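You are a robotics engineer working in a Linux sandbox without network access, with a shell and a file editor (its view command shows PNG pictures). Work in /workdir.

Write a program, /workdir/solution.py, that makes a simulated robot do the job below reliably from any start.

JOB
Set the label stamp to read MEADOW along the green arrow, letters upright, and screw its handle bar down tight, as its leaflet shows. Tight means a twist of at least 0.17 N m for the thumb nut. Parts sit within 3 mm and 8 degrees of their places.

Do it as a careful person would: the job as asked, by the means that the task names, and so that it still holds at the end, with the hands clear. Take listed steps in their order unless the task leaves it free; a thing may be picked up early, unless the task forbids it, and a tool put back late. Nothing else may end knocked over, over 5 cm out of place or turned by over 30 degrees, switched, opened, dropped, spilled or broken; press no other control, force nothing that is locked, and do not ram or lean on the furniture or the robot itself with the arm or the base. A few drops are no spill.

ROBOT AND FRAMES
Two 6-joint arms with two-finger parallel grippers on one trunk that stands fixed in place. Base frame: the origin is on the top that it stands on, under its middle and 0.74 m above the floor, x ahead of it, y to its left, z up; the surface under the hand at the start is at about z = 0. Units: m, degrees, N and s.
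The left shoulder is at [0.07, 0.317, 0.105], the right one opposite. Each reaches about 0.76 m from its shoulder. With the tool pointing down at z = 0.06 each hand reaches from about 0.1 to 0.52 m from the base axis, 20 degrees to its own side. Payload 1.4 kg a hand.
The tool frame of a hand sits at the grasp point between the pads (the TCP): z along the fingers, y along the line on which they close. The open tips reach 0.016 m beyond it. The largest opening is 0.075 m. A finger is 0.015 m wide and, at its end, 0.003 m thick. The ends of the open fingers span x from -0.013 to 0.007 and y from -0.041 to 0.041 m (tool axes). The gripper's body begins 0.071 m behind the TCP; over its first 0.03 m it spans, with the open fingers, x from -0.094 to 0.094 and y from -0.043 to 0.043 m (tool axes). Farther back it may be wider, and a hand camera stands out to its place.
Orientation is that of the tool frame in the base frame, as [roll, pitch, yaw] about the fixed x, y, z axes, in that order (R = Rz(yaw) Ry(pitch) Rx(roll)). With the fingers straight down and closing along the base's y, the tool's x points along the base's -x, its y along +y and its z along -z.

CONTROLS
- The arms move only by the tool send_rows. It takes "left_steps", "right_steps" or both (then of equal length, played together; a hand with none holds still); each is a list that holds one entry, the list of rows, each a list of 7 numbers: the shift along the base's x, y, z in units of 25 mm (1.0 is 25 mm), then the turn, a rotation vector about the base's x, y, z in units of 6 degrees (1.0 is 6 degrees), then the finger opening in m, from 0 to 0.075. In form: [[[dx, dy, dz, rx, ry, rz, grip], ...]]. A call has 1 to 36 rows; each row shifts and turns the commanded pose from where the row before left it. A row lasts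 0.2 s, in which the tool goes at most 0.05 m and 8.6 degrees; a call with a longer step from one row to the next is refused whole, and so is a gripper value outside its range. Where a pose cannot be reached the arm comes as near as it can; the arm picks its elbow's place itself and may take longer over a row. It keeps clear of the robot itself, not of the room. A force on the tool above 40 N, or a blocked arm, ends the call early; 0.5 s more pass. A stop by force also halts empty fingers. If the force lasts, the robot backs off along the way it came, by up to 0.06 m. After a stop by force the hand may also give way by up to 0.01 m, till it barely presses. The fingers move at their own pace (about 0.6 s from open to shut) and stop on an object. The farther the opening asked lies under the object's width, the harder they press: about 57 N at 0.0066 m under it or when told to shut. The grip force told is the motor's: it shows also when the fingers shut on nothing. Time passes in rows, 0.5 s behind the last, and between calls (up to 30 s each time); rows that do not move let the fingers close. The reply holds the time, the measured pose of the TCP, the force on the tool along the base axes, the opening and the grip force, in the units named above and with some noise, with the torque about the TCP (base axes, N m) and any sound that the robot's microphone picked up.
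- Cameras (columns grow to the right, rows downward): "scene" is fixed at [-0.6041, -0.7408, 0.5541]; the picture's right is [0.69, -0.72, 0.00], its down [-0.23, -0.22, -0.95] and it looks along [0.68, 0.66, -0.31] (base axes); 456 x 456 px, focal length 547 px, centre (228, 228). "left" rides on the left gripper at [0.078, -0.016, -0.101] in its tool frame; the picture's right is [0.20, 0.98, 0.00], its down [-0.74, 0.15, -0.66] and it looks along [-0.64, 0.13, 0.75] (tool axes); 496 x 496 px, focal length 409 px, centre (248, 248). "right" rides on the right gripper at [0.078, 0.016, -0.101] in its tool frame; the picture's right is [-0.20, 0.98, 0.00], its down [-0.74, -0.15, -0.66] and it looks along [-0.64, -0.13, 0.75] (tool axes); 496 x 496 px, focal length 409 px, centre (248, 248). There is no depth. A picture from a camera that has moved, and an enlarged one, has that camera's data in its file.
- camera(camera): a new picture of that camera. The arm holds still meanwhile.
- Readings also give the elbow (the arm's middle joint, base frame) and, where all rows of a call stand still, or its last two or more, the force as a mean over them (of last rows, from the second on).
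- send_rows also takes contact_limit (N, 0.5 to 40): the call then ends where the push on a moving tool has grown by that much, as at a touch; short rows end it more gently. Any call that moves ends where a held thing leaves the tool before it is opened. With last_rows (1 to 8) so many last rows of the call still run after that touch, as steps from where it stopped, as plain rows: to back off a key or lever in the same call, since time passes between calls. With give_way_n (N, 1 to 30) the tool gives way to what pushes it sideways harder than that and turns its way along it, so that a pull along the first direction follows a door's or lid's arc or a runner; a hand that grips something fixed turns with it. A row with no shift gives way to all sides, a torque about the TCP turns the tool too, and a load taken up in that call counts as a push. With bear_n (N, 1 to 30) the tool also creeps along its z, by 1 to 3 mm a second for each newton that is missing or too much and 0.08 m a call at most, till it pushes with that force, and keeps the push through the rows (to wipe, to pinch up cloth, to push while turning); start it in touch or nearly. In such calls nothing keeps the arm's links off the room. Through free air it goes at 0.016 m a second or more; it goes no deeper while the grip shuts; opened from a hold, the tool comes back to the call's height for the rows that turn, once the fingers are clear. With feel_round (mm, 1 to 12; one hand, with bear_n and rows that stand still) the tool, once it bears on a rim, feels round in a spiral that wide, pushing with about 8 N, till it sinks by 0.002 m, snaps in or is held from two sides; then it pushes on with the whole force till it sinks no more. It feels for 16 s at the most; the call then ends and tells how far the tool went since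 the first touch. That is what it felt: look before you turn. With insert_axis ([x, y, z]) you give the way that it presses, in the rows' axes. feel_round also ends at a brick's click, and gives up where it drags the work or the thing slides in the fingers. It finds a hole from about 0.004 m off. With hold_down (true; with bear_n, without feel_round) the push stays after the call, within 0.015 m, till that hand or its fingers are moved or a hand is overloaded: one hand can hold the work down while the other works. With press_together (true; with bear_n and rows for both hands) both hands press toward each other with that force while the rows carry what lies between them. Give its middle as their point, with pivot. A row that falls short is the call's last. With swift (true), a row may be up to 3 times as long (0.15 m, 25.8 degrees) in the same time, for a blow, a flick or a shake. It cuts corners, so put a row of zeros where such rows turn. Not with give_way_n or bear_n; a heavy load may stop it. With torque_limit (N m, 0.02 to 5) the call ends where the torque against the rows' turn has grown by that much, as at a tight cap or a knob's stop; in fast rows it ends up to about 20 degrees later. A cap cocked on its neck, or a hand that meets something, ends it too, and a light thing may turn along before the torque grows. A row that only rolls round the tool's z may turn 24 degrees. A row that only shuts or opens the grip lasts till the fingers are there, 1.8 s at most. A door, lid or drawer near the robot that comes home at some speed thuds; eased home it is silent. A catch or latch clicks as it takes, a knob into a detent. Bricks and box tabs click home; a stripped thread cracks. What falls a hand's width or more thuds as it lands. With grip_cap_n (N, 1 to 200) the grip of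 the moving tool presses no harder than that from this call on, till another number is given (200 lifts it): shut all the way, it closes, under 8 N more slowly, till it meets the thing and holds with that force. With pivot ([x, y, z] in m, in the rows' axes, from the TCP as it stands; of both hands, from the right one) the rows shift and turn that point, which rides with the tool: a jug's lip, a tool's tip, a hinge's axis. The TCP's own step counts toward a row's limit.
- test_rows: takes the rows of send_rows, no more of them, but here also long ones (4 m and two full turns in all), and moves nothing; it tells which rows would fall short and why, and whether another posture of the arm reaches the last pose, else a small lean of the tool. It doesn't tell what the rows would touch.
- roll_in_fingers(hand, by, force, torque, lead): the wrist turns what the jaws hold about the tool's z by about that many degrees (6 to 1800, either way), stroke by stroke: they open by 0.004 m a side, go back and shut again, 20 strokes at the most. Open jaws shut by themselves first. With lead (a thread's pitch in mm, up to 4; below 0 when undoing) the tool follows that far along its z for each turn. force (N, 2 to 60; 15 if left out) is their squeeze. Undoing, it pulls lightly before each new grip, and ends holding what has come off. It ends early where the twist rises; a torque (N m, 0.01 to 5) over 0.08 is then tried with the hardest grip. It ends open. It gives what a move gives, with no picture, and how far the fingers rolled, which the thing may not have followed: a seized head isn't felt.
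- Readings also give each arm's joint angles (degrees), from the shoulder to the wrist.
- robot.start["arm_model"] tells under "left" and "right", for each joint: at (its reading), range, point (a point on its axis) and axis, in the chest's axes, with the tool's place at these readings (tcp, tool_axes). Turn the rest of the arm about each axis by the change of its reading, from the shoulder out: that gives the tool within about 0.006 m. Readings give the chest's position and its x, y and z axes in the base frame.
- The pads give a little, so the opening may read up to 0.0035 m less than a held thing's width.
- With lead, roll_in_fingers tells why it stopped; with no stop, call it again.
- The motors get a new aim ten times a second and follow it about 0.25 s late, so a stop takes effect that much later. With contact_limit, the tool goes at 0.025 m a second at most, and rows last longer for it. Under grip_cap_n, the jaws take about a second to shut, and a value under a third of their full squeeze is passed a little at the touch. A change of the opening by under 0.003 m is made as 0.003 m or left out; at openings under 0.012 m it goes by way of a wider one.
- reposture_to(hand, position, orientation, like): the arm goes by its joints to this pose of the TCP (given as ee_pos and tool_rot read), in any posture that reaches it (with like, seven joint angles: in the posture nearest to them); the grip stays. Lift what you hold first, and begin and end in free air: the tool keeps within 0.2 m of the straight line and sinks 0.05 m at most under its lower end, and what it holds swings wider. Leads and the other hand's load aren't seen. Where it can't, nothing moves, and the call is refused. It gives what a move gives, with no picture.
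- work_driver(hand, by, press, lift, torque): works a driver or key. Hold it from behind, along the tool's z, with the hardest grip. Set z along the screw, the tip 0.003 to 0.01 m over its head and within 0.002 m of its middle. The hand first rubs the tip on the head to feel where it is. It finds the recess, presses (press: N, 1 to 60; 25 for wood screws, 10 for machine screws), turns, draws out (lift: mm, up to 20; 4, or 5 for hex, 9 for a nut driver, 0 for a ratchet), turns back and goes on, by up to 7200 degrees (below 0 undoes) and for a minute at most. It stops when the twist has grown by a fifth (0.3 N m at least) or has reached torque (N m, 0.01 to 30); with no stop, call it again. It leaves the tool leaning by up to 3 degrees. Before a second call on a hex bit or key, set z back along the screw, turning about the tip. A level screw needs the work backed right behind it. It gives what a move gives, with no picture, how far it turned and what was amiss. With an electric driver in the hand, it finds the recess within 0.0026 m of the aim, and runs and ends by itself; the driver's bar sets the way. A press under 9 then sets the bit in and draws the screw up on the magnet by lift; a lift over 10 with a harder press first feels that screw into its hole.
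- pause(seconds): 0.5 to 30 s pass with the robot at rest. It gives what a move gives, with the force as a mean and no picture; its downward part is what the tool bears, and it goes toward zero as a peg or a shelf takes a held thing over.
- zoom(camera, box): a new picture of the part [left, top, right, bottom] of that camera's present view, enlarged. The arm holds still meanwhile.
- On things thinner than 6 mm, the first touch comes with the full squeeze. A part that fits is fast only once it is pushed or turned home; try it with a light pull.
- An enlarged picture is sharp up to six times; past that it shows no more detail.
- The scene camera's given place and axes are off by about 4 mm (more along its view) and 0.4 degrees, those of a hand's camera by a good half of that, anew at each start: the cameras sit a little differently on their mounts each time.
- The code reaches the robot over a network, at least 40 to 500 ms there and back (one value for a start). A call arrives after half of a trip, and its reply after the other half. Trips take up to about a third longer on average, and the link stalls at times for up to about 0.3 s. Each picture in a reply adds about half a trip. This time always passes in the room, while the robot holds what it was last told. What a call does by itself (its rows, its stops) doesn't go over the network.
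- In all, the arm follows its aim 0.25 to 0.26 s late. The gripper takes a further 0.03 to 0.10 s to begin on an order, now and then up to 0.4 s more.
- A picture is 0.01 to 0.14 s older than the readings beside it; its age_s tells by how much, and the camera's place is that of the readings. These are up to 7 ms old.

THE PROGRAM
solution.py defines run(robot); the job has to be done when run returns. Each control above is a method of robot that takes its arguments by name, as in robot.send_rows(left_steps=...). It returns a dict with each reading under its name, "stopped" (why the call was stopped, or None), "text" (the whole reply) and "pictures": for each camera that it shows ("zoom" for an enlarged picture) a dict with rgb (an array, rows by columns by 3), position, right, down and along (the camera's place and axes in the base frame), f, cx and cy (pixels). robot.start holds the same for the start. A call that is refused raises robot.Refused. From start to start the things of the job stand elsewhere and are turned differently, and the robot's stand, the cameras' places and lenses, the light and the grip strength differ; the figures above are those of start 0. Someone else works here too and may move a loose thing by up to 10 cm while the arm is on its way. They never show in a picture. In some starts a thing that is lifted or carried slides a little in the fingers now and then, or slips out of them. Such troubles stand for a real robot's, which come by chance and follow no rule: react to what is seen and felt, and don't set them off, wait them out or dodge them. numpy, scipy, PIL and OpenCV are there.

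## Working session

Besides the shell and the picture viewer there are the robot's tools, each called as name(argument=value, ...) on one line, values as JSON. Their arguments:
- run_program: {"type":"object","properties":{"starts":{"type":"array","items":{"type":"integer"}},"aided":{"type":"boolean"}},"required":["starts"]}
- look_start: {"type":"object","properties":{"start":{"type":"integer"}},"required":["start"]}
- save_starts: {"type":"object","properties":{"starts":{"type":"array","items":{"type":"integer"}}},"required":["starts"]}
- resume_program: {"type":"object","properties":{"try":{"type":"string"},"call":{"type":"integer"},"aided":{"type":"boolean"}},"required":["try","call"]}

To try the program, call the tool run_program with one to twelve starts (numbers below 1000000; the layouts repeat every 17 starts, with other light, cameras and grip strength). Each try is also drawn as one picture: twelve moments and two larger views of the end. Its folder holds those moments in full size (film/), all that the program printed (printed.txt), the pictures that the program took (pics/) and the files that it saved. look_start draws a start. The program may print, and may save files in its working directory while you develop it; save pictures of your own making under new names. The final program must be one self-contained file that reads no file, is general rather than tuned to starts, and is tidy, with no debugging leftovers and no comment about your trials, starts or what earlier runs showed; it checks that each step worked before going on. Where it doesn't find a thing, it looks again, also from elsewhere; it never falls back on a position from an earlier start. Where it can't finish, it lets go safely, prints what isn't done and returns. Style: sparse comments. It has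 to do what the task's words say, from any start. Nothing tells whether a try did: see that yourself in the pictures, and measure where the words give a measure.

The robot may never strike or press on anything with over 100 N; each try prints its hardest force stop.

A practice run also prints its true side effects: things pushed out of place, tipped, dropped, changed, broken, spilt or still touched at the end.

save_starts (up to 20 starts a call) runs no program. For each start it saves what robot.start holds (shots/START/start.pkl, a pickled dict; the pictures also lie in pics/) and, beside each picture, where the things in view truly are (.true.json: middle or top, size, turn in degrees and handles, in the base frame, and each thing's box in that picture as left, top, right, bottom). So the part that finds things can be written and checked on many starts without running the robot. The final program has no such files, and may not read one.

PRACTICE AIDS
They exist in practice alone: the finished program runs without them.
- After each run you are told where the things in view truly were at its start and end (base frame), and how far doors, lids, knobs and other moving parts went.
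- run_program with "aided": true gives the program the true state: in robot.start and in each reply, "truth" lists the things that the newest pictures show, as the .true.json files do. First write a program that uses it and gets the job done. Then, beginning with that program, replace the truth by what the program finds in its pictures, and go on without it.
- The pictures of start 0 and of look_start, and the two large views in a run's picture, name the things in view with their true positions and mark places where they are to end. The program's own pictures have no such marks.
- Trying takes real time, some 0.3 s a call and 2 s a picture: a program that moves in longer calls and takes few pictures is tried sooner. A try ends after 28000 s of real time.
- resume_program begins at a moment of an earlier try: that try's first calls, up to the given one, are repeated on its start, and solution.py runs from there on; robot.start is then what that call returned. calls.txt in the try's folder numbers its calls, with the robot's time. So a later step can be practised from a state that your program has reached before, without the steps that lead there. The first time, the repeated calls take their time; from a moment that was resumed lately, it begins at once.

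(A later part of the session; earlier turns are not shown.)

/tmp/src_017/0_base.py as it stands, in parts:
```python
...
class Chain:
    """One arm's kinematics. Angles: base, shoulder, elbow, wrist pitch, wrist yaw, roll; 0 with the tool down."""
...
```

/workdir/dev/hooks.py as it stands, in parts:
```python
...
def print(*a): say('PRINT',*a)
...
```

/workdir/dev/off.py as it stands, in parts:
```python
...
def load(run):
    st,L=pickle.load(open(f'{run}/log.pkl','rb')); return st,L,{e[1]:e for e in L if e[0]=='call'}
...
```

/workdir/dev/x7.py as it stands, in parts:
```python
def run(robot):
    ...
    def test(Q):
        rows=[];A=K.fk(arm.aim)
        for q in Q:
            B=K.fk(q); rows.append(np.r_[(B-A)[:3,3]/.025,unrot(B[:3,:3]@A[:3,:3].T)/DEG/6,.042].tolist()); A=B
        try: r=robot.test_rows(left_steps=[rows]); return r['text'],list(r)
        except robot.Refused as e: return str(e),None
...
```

```bash
cd /workdir; grep -v "noid\|PRINT" runs/021_start62/trace.txt | cut -c1-170 | awk -F'[][ ]' '$2>=715 && $2<=772'; echo; grep -v "noid\|PRINT" runs/021_start64/trace.txt | cut -c1-170 | awk -F'[][ ]' '$2>=190 && $2<=235'
```

```text
[719 1244s] see r stamp frame ok 0.98 n159 [ 1.7 -1.4  0.8 -0.1 -0.1 -0.1]
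[719 1244s] see r handle bar ok 0.99 n104 [ 0.1 -0.3 -0.6 -0.1 -0.1  0. ]
[719 1244s] see r thumb nut 1 ok 0.93 n94 [-0.   0.  -0.2 -0.1  0.1  0. ]
[719 1244s] NUT [84.9 -0.1 29.2]
[723 1248s] see r stamp frame ok 1.00 n88 [-0.4 -0.8  0.9 -0.1  0.1  0. ]
[723 1248s] see r handle bar ok 0.98 n91 [ 0.3 -0.2 -0.7 -0.  -0.1  0.1]
[723 1248s] see r thumb nut 1 ok 0.96 n94 [-0.  -0.   0.1 -0.1  0.1 -0. ]
[723 1248s] NUT [84.9 -0.2 29.2]
[725 1251s] settle 2 moves [-0.2 -0.   2.6  0.2 -0.   0.7] -> [-0.   0.3  1.2  0.2 -0.1  0.1]
[730 1257s] tighten 0.37 turned 2.1 w 0.0238 [0.36, 0.29, 0.37, 0.37]
[731 1258s] SHORT ["right hand out of reach, approached as far as the arm can: row 1 (row 1: the arm can't take that pose from this posture; short by 0.0 m and 4.0 degree
[731 1258s] SETBACK the right arm fell short
[731 1258s] STEP free_hands
[732 1260s] STEP screw thumb nut 1
[732 1260s] circle right 224 lean 0
[737 1262s] see r stamp frame ok 0.98 n161 [-0.4 -0.8  0.5 -0.1 -0.   0.1]
[737 1262s] see r handle bar ok 0.98 n99 [ 0.2 -0.3 -0.7 -0.1 -0.1  0. ]
[737 1262s] see r thumb nut 1 ok 0.95 n94 [-0.   0.1 -0.1  0.1  0.2 -0. ]
[737 1262s] NUT [84.8 -0.2 29.2]
[741 1266s] see r stamp frame ok 1.00 n90 [ 0.1 -0.3  0.9 -0.1  0.1 -0. ]
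[741 1266s] see r handle bar ok 0.99 n91 [ 0.2 -0.2 -0.5 -0.1 -0.1  0. ]
[741 1266s] see r thumb nut 1 ok 0.96 n94 [ 0.   0.   0.1 -0.   0.1 -0. ]
[741 1266s] NUT [84.8 -0.2 29.3]
[741 1266s] settle 0 moves [-0.5  0.1  2.4  0.2 -0.3 -0.1] -> [-0.5  0.1  2.4  0.2 -0.3 -0.1]
[745 1270s] tighten 0.41 turned 1.9 w 0.0238 [0.34, 0.44, 0.38]
[746 1272s] SHORT ["right hand out of reach, approached as far as the arm can: row 1 (row 1: the arm can't take that pose from this posture; short by 0.0 m and 4.0 degree
[746 1272s] SETBACK the right arm fell short
[746 1272s] STEP free_hands
[747 1274s] STEP screw thumb nut 1
[747 1274s] circle right 224 lean 0
[752 1276s] see r stamp frame ok 0.99 n162 [ 0.6 -0.1  0.2 -0.1 -0.2 -0.1]
[752 1276s] see r handle bar ok 1.00 n100 [ 0.1 -0.3 -0.6 -0.1 -0.1  0. ]
[752 1276s] see r thumb nut 1 ok 0.89 n94 [ 0.1  0.  -0.2  0.1  0.   0. ]
[752 1276s] NUT [84.8 -0.2 29.1]
[756 1280s] see r stamp frame ok 1.00 n82 [ 0.1 -0.1  0.7 -0.1  0.1  0.1]
[756 1280s] see r handle bar ok 1.00 n93 [ 0.3 -0.2 -0.7 -0.  -0.1  0.1]
[756 1280s] see r thumb nut 1 ok 0.96 n94 [0.  0.  0.1 0.  0.1 0. ]
[756 1280s] NUT [84.8 -0.2 29.2]
[762 1289s] settle 6 moves [ 0.9  0.5  2.5  0.2 -0.1  0.6] -> [-0.6 -0.2  0.2 -0.2  0.1  0. ]
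[766 1293s] tighten 0.43 turned 1.8 w 0.0234 [0.35, 0.47, 0.4]
[769 1298s] STEP park right
[772 1304s] STEP park left
[772 1304s] leaflet (array([0.54, 0.01]), -90) holder True

[190 290s] hold letter E 1.00 n64 w23.3 [ 0.3 -0.1 -0.4] [ 0.1  0.  -0.1]
[190 290s] push z -17.1 calls 3 None
[193 294s] see l stamp frame ok 0.94 n243 [-0.1 -0.4 -0.1 -0.1 -0.  -0. ]
[194 294s] see l letter E ok 1.00 n94 [ 0.4  0.3 -1.   0.6 -0.1  0.1]
[194 294s] SITS letter E True [ 0.1  0.2 -0.8  0.5  0.1  0.2]
[194 294s] STEP set_letter letter A
[196 294s] PLAN letter A left at [0.52 0.14 0.02] up [-0.  0.  1.] head 23 lean 10 goal 0.4s
[200 302s] see l letter A FAIL 1.00 n126 [ 2.2 -8.1  4.2 -0.1  0.  -0.4]
[200 302s] see l letter A ok 1.00 n126 [-0.  -0.   4.1 -0.1  0.   0. ]
[200 302s] ADOPT letter A True [0.53 0.13 0.02] [-0.  0.  1.] 23
[202 306s] see l letter A ok 0.98 n128 [-1.1  2.6 -2.6  0.2  0.4  1.2]
[209 316s] settle 7 moves [-3.2  0.8 -1.4  0.2  0.6  0.5] -> [-1.9  0.2 -5.5  0.2  1.  -0. ]
[209 316s] SETBACK the left hand does not get to its place
[209 316s] STEP free_hands
[210 318s] STEP set_letter letter A
[212 318s] PLAN letter A left at [0.52 0.14 0.02] up [-0.  0.  1.] head 23 lean 10 goal 0.3s
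[216 322s] see l letter A FAIL 0.97 n112 [ 4.8 -2.2  5.3 -0.1 -0.  -0.1]
[216 322s] see l letter A ok 0.97 n112 [-0.  -0.   5.4 -0.   0.  -0. ]
[216 322s] ADOPT letter A True [0.53 0.14 0.02] [-0.  0.  1.] 23
[218 326s] sightfail l letter A 0.21 n87
[218 326s] SETBACK the letter A is not where it was
[218 326s] STEP free_hands
[219 328s] STEP set_letter letter A
[223 333s] lookout left [-30.  35. -45.  -9.   0.   0.]
[225 333s] see l letter A ok 0.93 n68 [-0.2 -0.2  1.7 -0.7  0.5 -0. ]
[225 333s] ADOPT letter A True [0.47 0.12 0.02] [ 0.  0. -1.] -149
[227 333s] PLAN letter A left at [0.47 0.12 0.02] up [ 0.  0. -1.] head 31 lean 0 ('stop', array([0.33, 0.29]), array([ 0.,  0., -1.])) 4.1s
[231 343s] see l letter A ok 1.00 n84 [-0.9 -2.  -0.1  0.1 -0.3  0.1]
[233 346s] see l letter A ok 0.98 n84 [ 0.5  0.9  0.7  0.2 -0.2 -0.8]
```

```bash
cd /workdir; ls runs/021_start64 | head -80 | tr '\n' ' '; echo; sed -n '195,226p' runs/021_start64/calls.txt | cut -c1-260; cat dev/x6.py | head -120
```

```text
calls.txt d0011_letterD_NOID.jpg d0011_stampframe_NOID.jpg d0016_letterD.jpg d0017_letterW.jpg d0017_stampframe.jpg d0021_letterW.jpg d0022_letterM.jpg d0023_letterE.jpg d0024_letterO.jpg d0025_handlebar_NOID.jpg d0025_letterholder_NOID.jpg d0025_thumbnut1.jpg d0029_letterE.jpg d0029_letterM.jpg d0029_letterO.jpg d0030_handlebar_NOID.jpg d0030_letterA.jpg d0030_letterholder.jpg d0034_letterE.jpg d0034_letterO.jpg d0034_letterW.jpg d0034_letterholder.jpg d0034_thumbnut1.jpg d0038_letterM.jpg d0038_letterholder.jpg d0042_handlebar_NOID.jpg d0042_letterA.jpg d0042_letterM.jpg d0042_letterO.jpg d0042_letterholder.jpg d0046_letterE.jpg d0046_letterO_NOSIGHT.jpg d0046_letterW.jpg d0046_letterholder.jpg d0046_stampframe.jpg d0046_thumbnut1.jpg d0050_handlebar.jpg d0050_letterD_NOSIGHT.jpg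 d0050_stampframe_NOSIGHT.jpg d0054_handlebar.jpg d0055_thumbnut1_FAIL.jpg d0055_thumbnut2.jpg d0059_letterA_NOSIGHT.jpg d0059_letterD.jpg d0059_letterE_NOSIGHT.jpg d0059_letterM.jpg d0059_letterO.jpg d0059_letterW.jpg d0059_letterholder.jpg d0059_stampframe.jpg d0059_thumbnut1_NOSIGHT.jpg d0063_letterA.jpg d0063_letterD.jpg d0063_letterM.jpg d0063_letterO.jpg d0063_letterW.jpg d0063_letterholder.jpg d0063_stampframe.jpg d0063_thumbnut1_NOSIGHT.jpg d0067_letterA_NOSIGHT.jpg d0067_letterD.jpg d0067_letterE.jpg d0067_letterM_NOSIGHT.jpg d0067_letterO.jpg d0067_letterW.jpg d0067_letterholder.jpg d0067_stampframe.jpg d0067_thumbnut1.jpg d0074_letterA_NOSIGHT.jpg d0074_letterD_NOSIGHT.jpg d0074_letterM.jpg d0074_letterO.jpg d0074_letterW_NOSIGHT.jpg d0074_letterholder.jpg d0074_stampframe.jpg d0074_thumbnut1.jpg d0078_letterD_NOSIGHT.jpg d0078_letterW.jpg d0078_stampframe.jpg 
195 295.1 s test_rows
196 295.3 s test_rows
197 296.1 s reposture_to
198 296.3 s test_rows
199 302.4 s send_rows
200 302.5 s camera
201 305.6 s send_rows
202 305.7 s camera
203 307.4 s send_rows
204 308.9 s send_rows
205 310.4 s send_rows
206 311.8 s send_rows
207 313.2 s send_rows
208 314.9 s send_rows
209 316.4 s send_rows
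210 318.0 s pause
211 318.2 s test_rows
212 318.4 s test_rows
213 319.4 s reposture_to
214 319.6 s test_rows
215 322.5 s send_rows
216 322.6 s camera
217 325.8 s send_rows
218 325.9 s camera
219 327.7 s pause
220 327.9 s camera
221 329.1 s reposture_to
222 329.3 s test_rows
223 333.1 s send_rows
224 333.3 s camera
225 333.5 s zoom
226 337.5 s test_rows
def run(robot):
    robot=Proxy(robot); t0=time.time()
    try:
        job=Job(robot); job.work()
        say('leaflet',job.leaflet.known and (job.leaflet.pose[:2,3].round(3),round(bearing(job.leaflet.pose[:3,0]))),'holder',job.holder.known)
    except Exception: say('CRASH',traceback.format_exc())
    dump()
    builtins.print(f'calls {robot.n} pics {NPIC[0]} real {time.time()-t0:.0f}s cpu {time.process_time():.0f}s rss {__import__("resource").getrusage(0).ru_maxrss>>10}MB')
    for l in [l for l in TRACE if 'PRINT' in l or 'CRASH' in l][-4:]: builtins.print(l[-300:])
```

```bash
cd /workdir; ls runs/021_start64 | grep "d02[0-3]"; ls runs/021_start64/pics | sed -n 1,5p; cat mont.py; cat dev/aims.py; python3 dev/aims.py 021_start64 left 199-218
```

```text
d0200_letterA.jpg
d0200_letterA_FAIL.jpg
d0202_letterA.jpg
d0216_letterA.jpg
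d0216_letterA_FAIL.jpg
d0218_letterA_NOSIGHT.jpg
d0225_letterA.jpg
d0231_letterA.jpg
d0233_letterA.jpg
000_left.json
000_left.png
000_right.json
000_right.png
000_scene.json
import sys,cv2,numpy as np
def mont(files,out,cols=3,size=None):
    ims=[cv2.imread(f) if isinstance(f,str) else f for f in files]
    size=size or max(i.shape[0] for i in ims)
    o=[]
    for f,i in zip(files,ims):
        s=size/max(i.shape[:2]); i=cv2.resize(i,None,fx=s,fy=s,interpolation=cv2.INTER_AREA if s<1 else cv2.INTER_CUBIC)
        c=np.zeros((size,size,3),np.uint8); c[:i.shape[0],:i.shape[1]]=i[:size,:size]
        if isinstance(f,str): cv2.putText(c,f.split('/')[-1][:-4],(3,14),0,0.5,(0,255,255),1)
        o.append(c)
    while len(o)%cols: o.append(o[0]*0)
    cv2.imwrite(out,np.vstack([np.hstack(o[i:i+cols]) for i in range(0,len(o),cols)]))
if __name__=='__main__':
    mont(sys.argv[4:],sys.argv[1],int(sys.argv[2]),int(sys.argv[3]))
exec(open('/workdir/dev/off.py').read())
st,L,C=load('runs/'+sys.argv[1]); h=sys.argv[2]; want=set()
for a in sys.argv[3:]:
    a=[int(x) for x in a.split('-')]; want|=set(range(a[0],a[-1]+1))
T=None;K=Chain(st,h)
for n,e in C.items():
    if e[2]=='reposture_to' and e[3]['hand']==h:
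        T=pose(Rotation.from_euler('xyz',e[3]['orientation'],degrees=True).as_matrix(),e[3]['position'])
        if n in want: print(n,'reposture')
    if e[2]=='send_rows' and h+'_steps' in e[3] and T is not None:
        for r in e[3][h+'_steps'][0]: T=pose(rot(np.array(r[3:6])*6*DEG)@T[:3,:3],T[:3,3]+np.array(r[:3])*.025)
        r=e[4]; q=readq(K,r,h)
        if n in want: print(n,f"{r['t']:.1f}",len(e[3][h+'_steps'][0]),'q',q.round(1),'q-aim',(q-K.ik(T)).round(1),'dp',((np.array(r[h+'_ee_pos'])-T[:3,3])/MM).round(1),'F',r[h+'_contact_force'],r[h+'_wrist_torque'],r[h+'_grip_width'],r['stopped'] or '')
199 302.4 27 q [-20.8  54.8 -57.4 -16.2   5.2  41.3] q-aim [ 0.1 -0.6  1.6 -5.5 -0.   0.2] dp [17.6 -6.3  0.8] F [0.8, 0.9, 0.4] [-0.04, -0.17, -0.01] 0.0403 
201 305.6 11 q [-21.   55.4 -50.1 -19.6   5.3  41. ] q-aim [ 0.1 -0.   0.4 -0.6  0.  -0.2] dp [ 1.   0.5 -1.8] F [-3.7, 2.6, -1.1] [-0.04, -0.04, -0.01] 0.0403 
203 307.4 4 q [-21.1  55.1 -51.2 -18.4   5.4  41.3] q-aim [ 0.   0.1 -0.9  0.5 -0.1 -0.3] dp [ 0.7 -0.3  3. ] F [-4.1, 1.7, -0.6] [0.02, -0.02, 0.01] 0.0403 
204 308.9 4 q [-21.1  55.8 -49.8 -19.2   5.3  41.6] q-aim [-0.   1.2 -0.2  0.5 -0.  -0.1] dp [-2.4  0.9 -9.4] F [4.3, -1.5, -0.5] [0.0, 0.03, 0.05] 0.0403 
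205 310.4 4 q [-21.   55.  -48.4 -20.3   5.2  41.6] q-aim [-0.   0.3  0.9 -0.5 -0.  -0. ] dp [-1.5  0.5 -7. ] F [-2.1, 0.5, -0.6] [-0.01, -0.03, -0.01] 0.0403 
206 311.8 4 q [-21.   55.5 -51.2 -18.8   5.3  41.4] q-aim [ 0.   0.8 -1.7  0.9  0.  -0.1] dp [ 1.4 -0.3  0.4] F [1.2, 0.0, 0.9] [-0.01, 0.0, 0.01] 0.0403 
207 313.2 4 q [-21.   55.2 -48.8 -20.    5.   41.5] q-aim [ 0.   0.6  0.7 -0.1 -0.3 -0. ] dp [-2.7  0.3 -8.6] F [0.6, -0.1, -0.7] [-0.03, 0.0, 0.01] 0.0403 
208 314.9 4 q [-21.1  54.4 -47.4 -20.5   5.2  41.5] q-aim [-0.1 -0.1  2.1 -0.8 -0.1 -0.1] dp [-4.2  0.8 -8.7] F [0.1, -0.1, -0.1] [0.0, 0.02, 0.02] 0.0403 
209 316.4 4 q [-21.1  54.2 -49.1 -20.    5.4  41.5] q-aim [ 0.  -0.4  0.6 -0.5  0.  -0.1] dp [0.2 0.2 0.6] F [-2.8, 1.6, -1.5] [0.01, -0.03, 0.02] 0.0403 
213 reposture
215 322.5 11 q [-21.1  57.8 -57.9 -20.5   5.4  41.4] q-aim [-0.   2.9  0.6 -8.1  0.1 -0. ] dp [ 28.9 -10.9 -22.1] F [-13.2, 5.3, -7.5] [-0.17, -0.39, 0.0] 0.0403 
217 325.8 11 q [-20.8  57.7 -55.7 -17.5   5.2  40.9] q-aim [ 0.1  0.7 -1.5 -0.3 -0.   0.1] dp [ 5.7 -1.5  1.8] F [-2.8, 0.9, -0.1] [-0.04, -0.07, 0.0] 0.0403 
```

```bash
cd /workdir; cat dev/off.py; cat > /tmp/a.py <<'E'
exec(open('/workdir/dev/off.py').read())
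st,L,C=load('runs/021_start64')
K=Chain(st,'left')
for n in (197,198,199,201,210,213,214,215,217,219):
    e=C[n]; print(n,e[2],e[4].get('text','')[:700].replace('\n',' | '))
    if 'left_steps' in e[3] and e[2]=='send_rows': print(np.round(e[3]['left_steps'][0],2))
E
python3 /tmp/a.py; cd runs/021_start64; python3 ../../mont.py /tmp/m.png 3 496 d0200_letterA.jpg d0202_letterA.jpg d0216_letterA.jpg d0218_letterA_NOSIGHT.jpg d0225_letterA.jpg d0231_letterA.jpg
```

```text
import pickle,time,glob,sys
for f in sorted(glob.glob('/workdir/src/[0-9]_*.py')): exec(open(f).read())
exec('def draw'+open('/workdir/dev/hooks.py').read().split('def draw')[1].split('_fit=')[0])
sys.path.insert(0,'/workdir')
from mont import mont
np.set_printoptions(linewidth=220,suppress=True,precision=2)
def g6(d): return np.r_[d[:3]/MM,d[3:]/DEG]
def load(run):
    st,L=pickle.load(open(f'{run}/log.pkl','rb')); return st,L,{e[1]:e for e in L if e[0]=='call'}
def pic(call):
    p=list(call[4]['pictures'].values())[0]; return {**p,'rgb':cv2.imdecode(p['rgb'],1)}
def readq(K,r,h): return K.ik(pose(Rotation.from_euler('xyz',r[h+'_tool_rot'],degrees=True).as_matrix(),r[h+'_ee_pos']))
def plot(panels,out='p.png',cols=3,size=420):
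    """panels: (title,[(x,y,style)],xlim,ylim)"""
    ims=[]; COL={'b':(200,60,0),'r':(0,0,220),'g':(0,150,0),'k':(0,0,0),'m':(200,0,200),'c':(200,180,0)}
    for p in panels:
        t,S=p[:2]; ax=np.concatenate([np.ravel(s[0]) for s in S]); ay=np.concatenate([np.ravel(s[1]) for s in S])
        xl=p[2] if len(p)>2 and p[2] else (ax.min(),ax.max()+1e-9); yl=p[3] if len(p)>3 else (ay.min(),ay.max()+1e-9)
        im=np.full((size,size,3),255,np.uint8)
        f=lambda x,y:(int(30+(x-xl[0])/(xl[1]-xl[0])*(size-40)),int(size-20-(y-yl[0])/(yl[1]-yl[0])*(size-40)))
        for k,l in enumerate((xl,yl)):
            st=10**np.floor(np.log10((l[1]-l[0])/2.5)); st*=[1,2,5][int((l[1]-l[0])/st>9)+int((l[1]-l[0])/st>18)]
            for v in np.arange(np.ceil(l[0]/st)*st,l[1],st):
                a,b=(f(v,yl[0]),f(v,yl[1])) if k==0 else (f(xl[0],v),f(xl[1],v))
                cv2.line(im,a,b,(215,)*3); cv2.putText(im,f'{round(v,6):g}',(a[0]-8,size-5) if k==0 else (0,a[1]+4),0,.35,(0,0,0))
        for x,y,s in S:
            P=[f(a,b) for a,b in zip(x,y)]
            if '-' in s: cv2.polylines(im,[np.int32(P)],False,COL[s[0]],1,cv2.LINE_AA)
            if '.' in s:
                for q in P: cv2.circle(im,q,2,COL[s[0]],-1)
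        cv2.putText(im,str(t),(35,14),0,.5,(0,0,0)); ims.append(im)
    while len(ims)%cols: ims.append(ims[0]*0+255)
    cv2.imwrite(out,np.vstack([np.hstack(ims[i:i+cols]) for i in range(0,len(ims),cols)]))
197 reposture_to t: 296.1 | left_ee_pos: [0.3444, -0.0764, 0.0931] | left_tool_rot: [176.2, 18.0, 89.0] | left_contact_force: [0.8, 0.7, -0.5] | left_wrist_torque: [0.0, 0.0, 0.01] | left_grip_width: 0.0403 | left_grasp_force: 0.0 | left_joint angles: [53.3, 38.9, 0.0, 59.3, 65.2, 82.2, -35.9] | left_elbow: [0.171, 0.1508, 0.3112] | right_ee_pos: [0.1439, -0.3992, 0.1613] | right_tool_rot: [179.9, 5.1, 130.1] | right_contact_force: [-0.2, 0.3, 0.3] | right_wrist_torque: [0.0, 0.0, 0.0] | right_grip_width: 0.0751 | right_grasp_force: 0.1 | right_joint angles: [-50.0, -25.2, 0.0, 115.1, 85.0, 89.9, -0.1] | right_elbow: [0.0011, -0.2291, 0.344] | chest position: [-0.0, 0.0002, 0.1051] | chest axes: [[1.0, 0.0, 0.0], [0.0, 1.0, 0.0], [0.0, 0.0, 1.
198 test_rows every row is in reach
199 send_rows t: 302.4 | left_ee_pos: [0.5455, 0.1012, 0.0885] | left_tool_rot: [-171.1, 17.4, -157.3] | left_contact_force: [0.8, 0.9, 0.4] | left_wrist_torque: [-0.04, -0.17, -0.01] | left_grip_width: 0.0403 | left_grasp_force: 0.1 | left_joint angles: [20.8, 54.6, 0.0, 32.9, 73.7, 95.2, 41.2] | left_elbow: [0.2801, 0.217, 0.258] | right_ee_pos: [0.1439, -0.3992, 0.1613] | right_tool_rot: [179.9, 5.1, 130.1] | right_contact_force: [0.3, -1.3, -0.1] | right_wrist_torque: [-0.03, 0.02, -0.02] | right_grip_width: 0.0751 | right_grasp_force: 0.1 | right_joint angles: [-50.0, -25.2, 0.0, 115.1, 85.0, 89.8, -0.1] | right_elbow: [0.0011, -0.2291, 0.344] | left joints allow a turn about the tool's z of: [20.0, -70.0] | chest position: [-0.0, 0.00
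[[ 0.02 -0.02  0.38  0.08  0.05  0.01  0.04]
 [-0.01  0.01  0.45 -0.   -0.   -0.    0.04]
 [-0.01  0.01  0.42  0.    0.   -0.    0.04]
 [ 0.11  0.12  0.38 -0.01  0.05  0.27  0.04]
 [ 0.44  0.35  0.    0.09 -0.04  0.84  0.04]
 [ 0.39  0.31 -0.   -0.02  0.08  0.89  0.04]
 [ 0.42  0.35 -0.   -0.03  0.08  0.99  0.04]
 [ 0.45  0.39 -0.   -0.05  0.09  1.09  0.04]
 [ 0.48  0.43 -0.   -0.06  0.09  1.17  0.04]
 [ 0.5   0.46 -0.   -0.08  0.08  1.24  0.04]
 [ 0.51  0.48  0.   -0.1   0.07  1.29  0.04]
 [ 0.52  0.51  0.   -0.12  0.06  1.31  0.04]
 [ 0.51  0.52  0.   -0.14  0.05  1.31  0.04]
 [ 0.5   0.52  0.   -0.15  0.03  1.29  0.04]
 [ 0.48  0.52  0.   -0.15  0.01  1.24  0.04]
 [ 0.45  0.51  0.01 -0.15 -0.    1.17  0.04]
 [ 0.41  0.49  0.01 -0.15 -0.01  1.08  0.04]
 [ 0.38  0.46  0.01 -0.14 -0.02  0.99  0.04]
 [ 0.34  0.43  0.01 -0.13 -0.03  0.89  0.04]
 [ 0.3   0.4   0.01 -0.12 -0.04  0.79  0.04]
 [ 0.25  0.35 -0.04 -0.09 -0.01  0.67  0.04]
 [ 0.06 -0.02 -0.96  0.12  0.32  0.    0.04]
 [-0.05  0.03 -0.4   0.13  0.33  0.    0.04]
 [ 0.04 -0.01 -0.95  0.12  0.32 -0.    0.04]
 [ 0.    0.    0.    0.    0.    0.    0.04]
 [ 0.    0.    0.    0.    0.    0.    0.04]
 [-0.14 -0.22  0.47 -0.15 -0.1  -0.25  0.04]]
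201 send_rows t: 305.6 | left_ee_pos: [0.5354, 0.1031, 0.0494] | left_tool_rot: [-174.4, 14.2, -158.7] | left_contact_force: [-3.7, 2.6, -1.1] | left_wrist_torque: [-0.04, -0.04, -0.01] | left_grip_width: 0.0403 | left_grasp_force: 0.0 | left_joint angles: [21.0, 55.3, 0.0, 40.0, 70.4, 95.3, 41.0] | left_elbow: [0.2808, 0.2149, 0.2552] | right_ee_pos: [0.1439, -0.3992, 0.1613] | right_tool_rot: [179.9, 5.1, 130.0] | right_contact_force: [-0.8, 0.9, 1.0] | right_wrist_torque: [0.01, 0.05, 0.01] | right_grip_width: 0.0751 | right_grasp_force: 0.1 | right_joint angles: [-50.0, -25.2, 0.0, 115.1, 85.0, 89.8, -0.1] | right_elbow: [0.0011, -0.2291, 0.344] | left joints allow a turn about the tool's z of: [160.0, -70.0] | chest position: [-0.0, 0.
[[ 0.52 -0.35 -0.27 -0.17 -0.41 -0.04  0.04]
 [-0.18  0.05 -0.17  0.13  0.22 -0.17  0.04]
 [-0.14  0.13 -0.26  0.25  0.21  0.01  0.04]
 [ 0.09 -0.03  0.27 -0.11 -0.28 -0.    0.04]
 [ 0.   -0.   -0.19  0.    0.   -0.    0.04]
 [ 0.   -0.   -0.18  0.    0.    0.    0.04]
 [ 0.01 -0.   -0.15  0.    0.   -0.    0.04]
 [ 0.   -0.   -0.12  0.    0.   -0.    0.04]
 [ 0.    0.    0.    0.    0.    0.    0.04]
 [ 0.    0.    0.    0.    0.    0.    0.04]
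 [-0.05  0.02 -0.38 -0.08  0.28  0.15  0.04]]
210 pause t: 318.0 | left_ee_pos: [0.5345, 0.1033, 0.0545] | left_tool_rot: [-174.0, 14.6, -158.1] | left_contact_force: [-3.0, 1.8, -1.2] | left_mean force: [-3.37, 1.15, -1.05] | left_wrist_torque: [-0.02, -0.01, -0.02] | left_grip_width: 0.0403 | left_grasp_force: 0.0 | left_joint angles: [21.0, 54.1, 0.0, 41.2, 69.9, 95.4, 41.4] | left_elbow: [0.278, 0.2161, 0.2601] | right_ee_pos: [0.1439, -0.3992, 0.1613] | right_tool_rot: [179.9, 5.1, 130.0] | right_contact_force: [0.1, -0.1, 0.5] | right_mean force: [0.03, 0.21, 0.09] | right_wrist_torque: [0.0, 0.0, -0.01] | right_grip_width: 0.0751 | right_grasp_force: 0.0 | right_joint angles: [-50.0, -25.2, 0.0, 115.1, 85.0, 89.8, -0.1] | right_elbow: [0.0011, -0.2291, 0.344] | chest position:
213 reposture_to t: 319.4 | left_ee_pos: [0.5339, 0.103, 0.0536] | left_tool_rot: [-174.2, 14.4, -158.2] | left_contact_force: [1.1, 0.5, 0.0] | left_wrist_torque: [0.03, -0.02, 0.01] | left_grip_width: 0.0403 | left_grasp_force: 0.1 | left_joint angles: [21.1, 54.3, 0.0, 40.9, 70.2, 95.4, 41.5] | left_elbow: [0.279, 0.216, 0.259] | right_ee_pos: [0.1439, -0.3992, 0.1613] | right_tool_rot: [179.9, 5.1, 130.1] | right_contact_force: [-0.4, 0.0, 0.0] | right_wrist_torque: [0.02, 0.01, -0.05] | right_grip_width: 0.0751 | right_grasp_force: 0.1 | right_joint angles: [-50.0, -25.2, 0.0, 115.1, 85.0, 89.8, -0.1] | right_elbow: [0.0011, -0.2291, 0.344] | chest position: [-0.0, 0.0002, 0.1051] | chest axes: [[1.0, 0.0, 0.0], [0.0, 1.0, 0.0], [0.0, 0.0
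214 test_rows every row is in reach
215 send_rows t: 322.5 | left_ee_pos: [0.5614, 0.0925, 0.0672] | left_tool_rot: [-169.9, 18.7, -157.0] | left_contact_force: [-13.2, 5.3, -7.5] | left_wrist_torque: [-0.17, -0.39, 0.0] | left_grip_width: 0.0403 | left_grasp_force: 0.0 | left_joint angles: [21.0, 57.9, 0.0, 32.0, 69.6, 95.3, 41.5] | left_elbow: [0.2869, 0.2119, 0.2452] | right_ee_pos: [0.144, -0.3992, 0.1613] | right_tool_rot: [179.9, 5.1, 130.1] | right_contact_force: [0.0, -1.2, 1.1] | right_wrist_torque: [0.01, 0.01, -0.01] | right_grip_width: 0.0751 | right_grasp_force: 0.1 | right_joint angles: [-50.0, -25.2, 0.0, 115.1, 85.0, 89.8, -0.1] | right_elbow: [0.0011, -0.2291, 0.344] | left joints allow a turn about the tool's z of: [10.0, -70.0] | chest position: [-0.0, 0.00
[[-0.04 -0.01  0.17  0.06  0.15 -0.01  0.04]
 [-0.01  0.    0.78 -0.05 -0.14 -0.    0.04]
 [-0.04 -0.04  1.11 -0.25 -0.46 -0.02  0.04]
 [-0.04 -0.04  1.11 -0.25 -0.46 -0.02  0.04]
 [-0.    0.17  0.56 -0.1  -0.21  0.07  0.04]
 [-0.03  0.12 -1.09  0.34  0.51  0.05  0.04]
 [-0.03  0.12 -1.09  0.34  0.51  0.05  0.04]
 [ 0.22 -0.08 -0.64  0.02  0.06  0.    0.04]
 [ 0.    0.    0.    0.    0.    0.    0.04]
 [ 0.    0.    0.    0.    0.    0.    0.04]
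 [-0.12 -0.24  0.48 -0.19 -0.11 -0.12  0.04]]
217 send_rows t: 325.8 | left_ee_pos: [0.544, 0.1018, 0.0553] | left_tool_rot: [-173.5, 15.0, -158.3] | left_contact_force: [-2.8, 0.9, -0.1] | left_wrist_torque: [-0.04, -0.07, 0.0] | left_grip_width: 0.0403 | left_grasp_force: 0.1 | left_joint angles: [20.8, 57.8, 0.0, 34.0, 72.7, 95.1, 40.9] | left_elbow: [0.288, 0.2139, 0.246] | right_ee_pos: [0.144, -0.3992, 0.1613] | right_tool_rot: [179.9, 5.1, 130.1] | right_contact_force: [0.2, -0.3, -0.8] | right_wrist_torque: [-0.05, -0.01, -0.02] | right_grip_width: 0.0751 | right_grasp_force: 0.0 | right_joint angles: [-50.0, -25.2, 0.0, 115.1, 85.0, 89.8, -0.1] | right_elbow: [0.0011, -0.2291, 0.344] | left joints allow a turn about the tool's z of: [20.0, -70.0] | chest position: [-0.0, 0.000
[[ 1.03 -0.37 -0.08 -0.28 -0.9  -0.15  0.04]
 [-0.17  0.16  0.1  -0.06  0.2   0.02  0.04]
 [-0.27  0.12  0.12  0.08  0.21 -0.02  0.04]
 [-0.32  0.15  0.15  0.09  0.24 -0.02  0.04]
 [-0.04  0.01 -1.59  0.22  0.6   0.    0.04]
 [-0.    0.   -0.37  0.04  0.11 -0.    0.04]
 [ 0.08 -0.03  0.75 -0.15 -0.4   0.    0.04]
 [ 0.   -0.   -0.1   0.    0.    0.    0.04]
 [ 0.    0.    0.    0.    0.    0.    0.04]
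 [ 0.    0.    0.    0.    0.    0.    0.04]
 [-0.08 -0.06 -0.42  0.17  0.19  0.1   0.04]]
219 pause t: 327.7 | left_ee_pos: [0.5441, 0.1017, 0.0554] | left_tool_rot: [-173.5, 15.0, -158.3] | left_contact_force: [-1.5, 0.6, -0.6] | left_mean force: [-2.54, 0.88, -0.97] | left_wrist_torque: [-0.04, -0.04, 0.03] | left_grip_width: 0.0403 | left_grasp_force: 0.0 | left_joint angles: [20.8, 57.8, 0.0, 34.0, 72.7, 95.2, 40.9] | left_elbow: [0.288, 0.2139, 0.246] | right_ee_pos: [0.144, -0.3992, 0.1613] | right_tool_rot: [179.9, 5.1, 130.1] | right_contact_force: [-0.3, 0.9, -0.7] | right_mean force: [0.17, 0.28, 0.11] | right_wrist_torque: [0.0, 0.03, -0.04] | right_grip_width: 0.0751 | right_grasp_force: 0.0 | right_joint angles: [-50.0, -25.2, 0.0, 115.1, 85.0, 89.8, -0.1] | right_elbow: [0.0011, -0.2291, 0.344] | chest position: 
```

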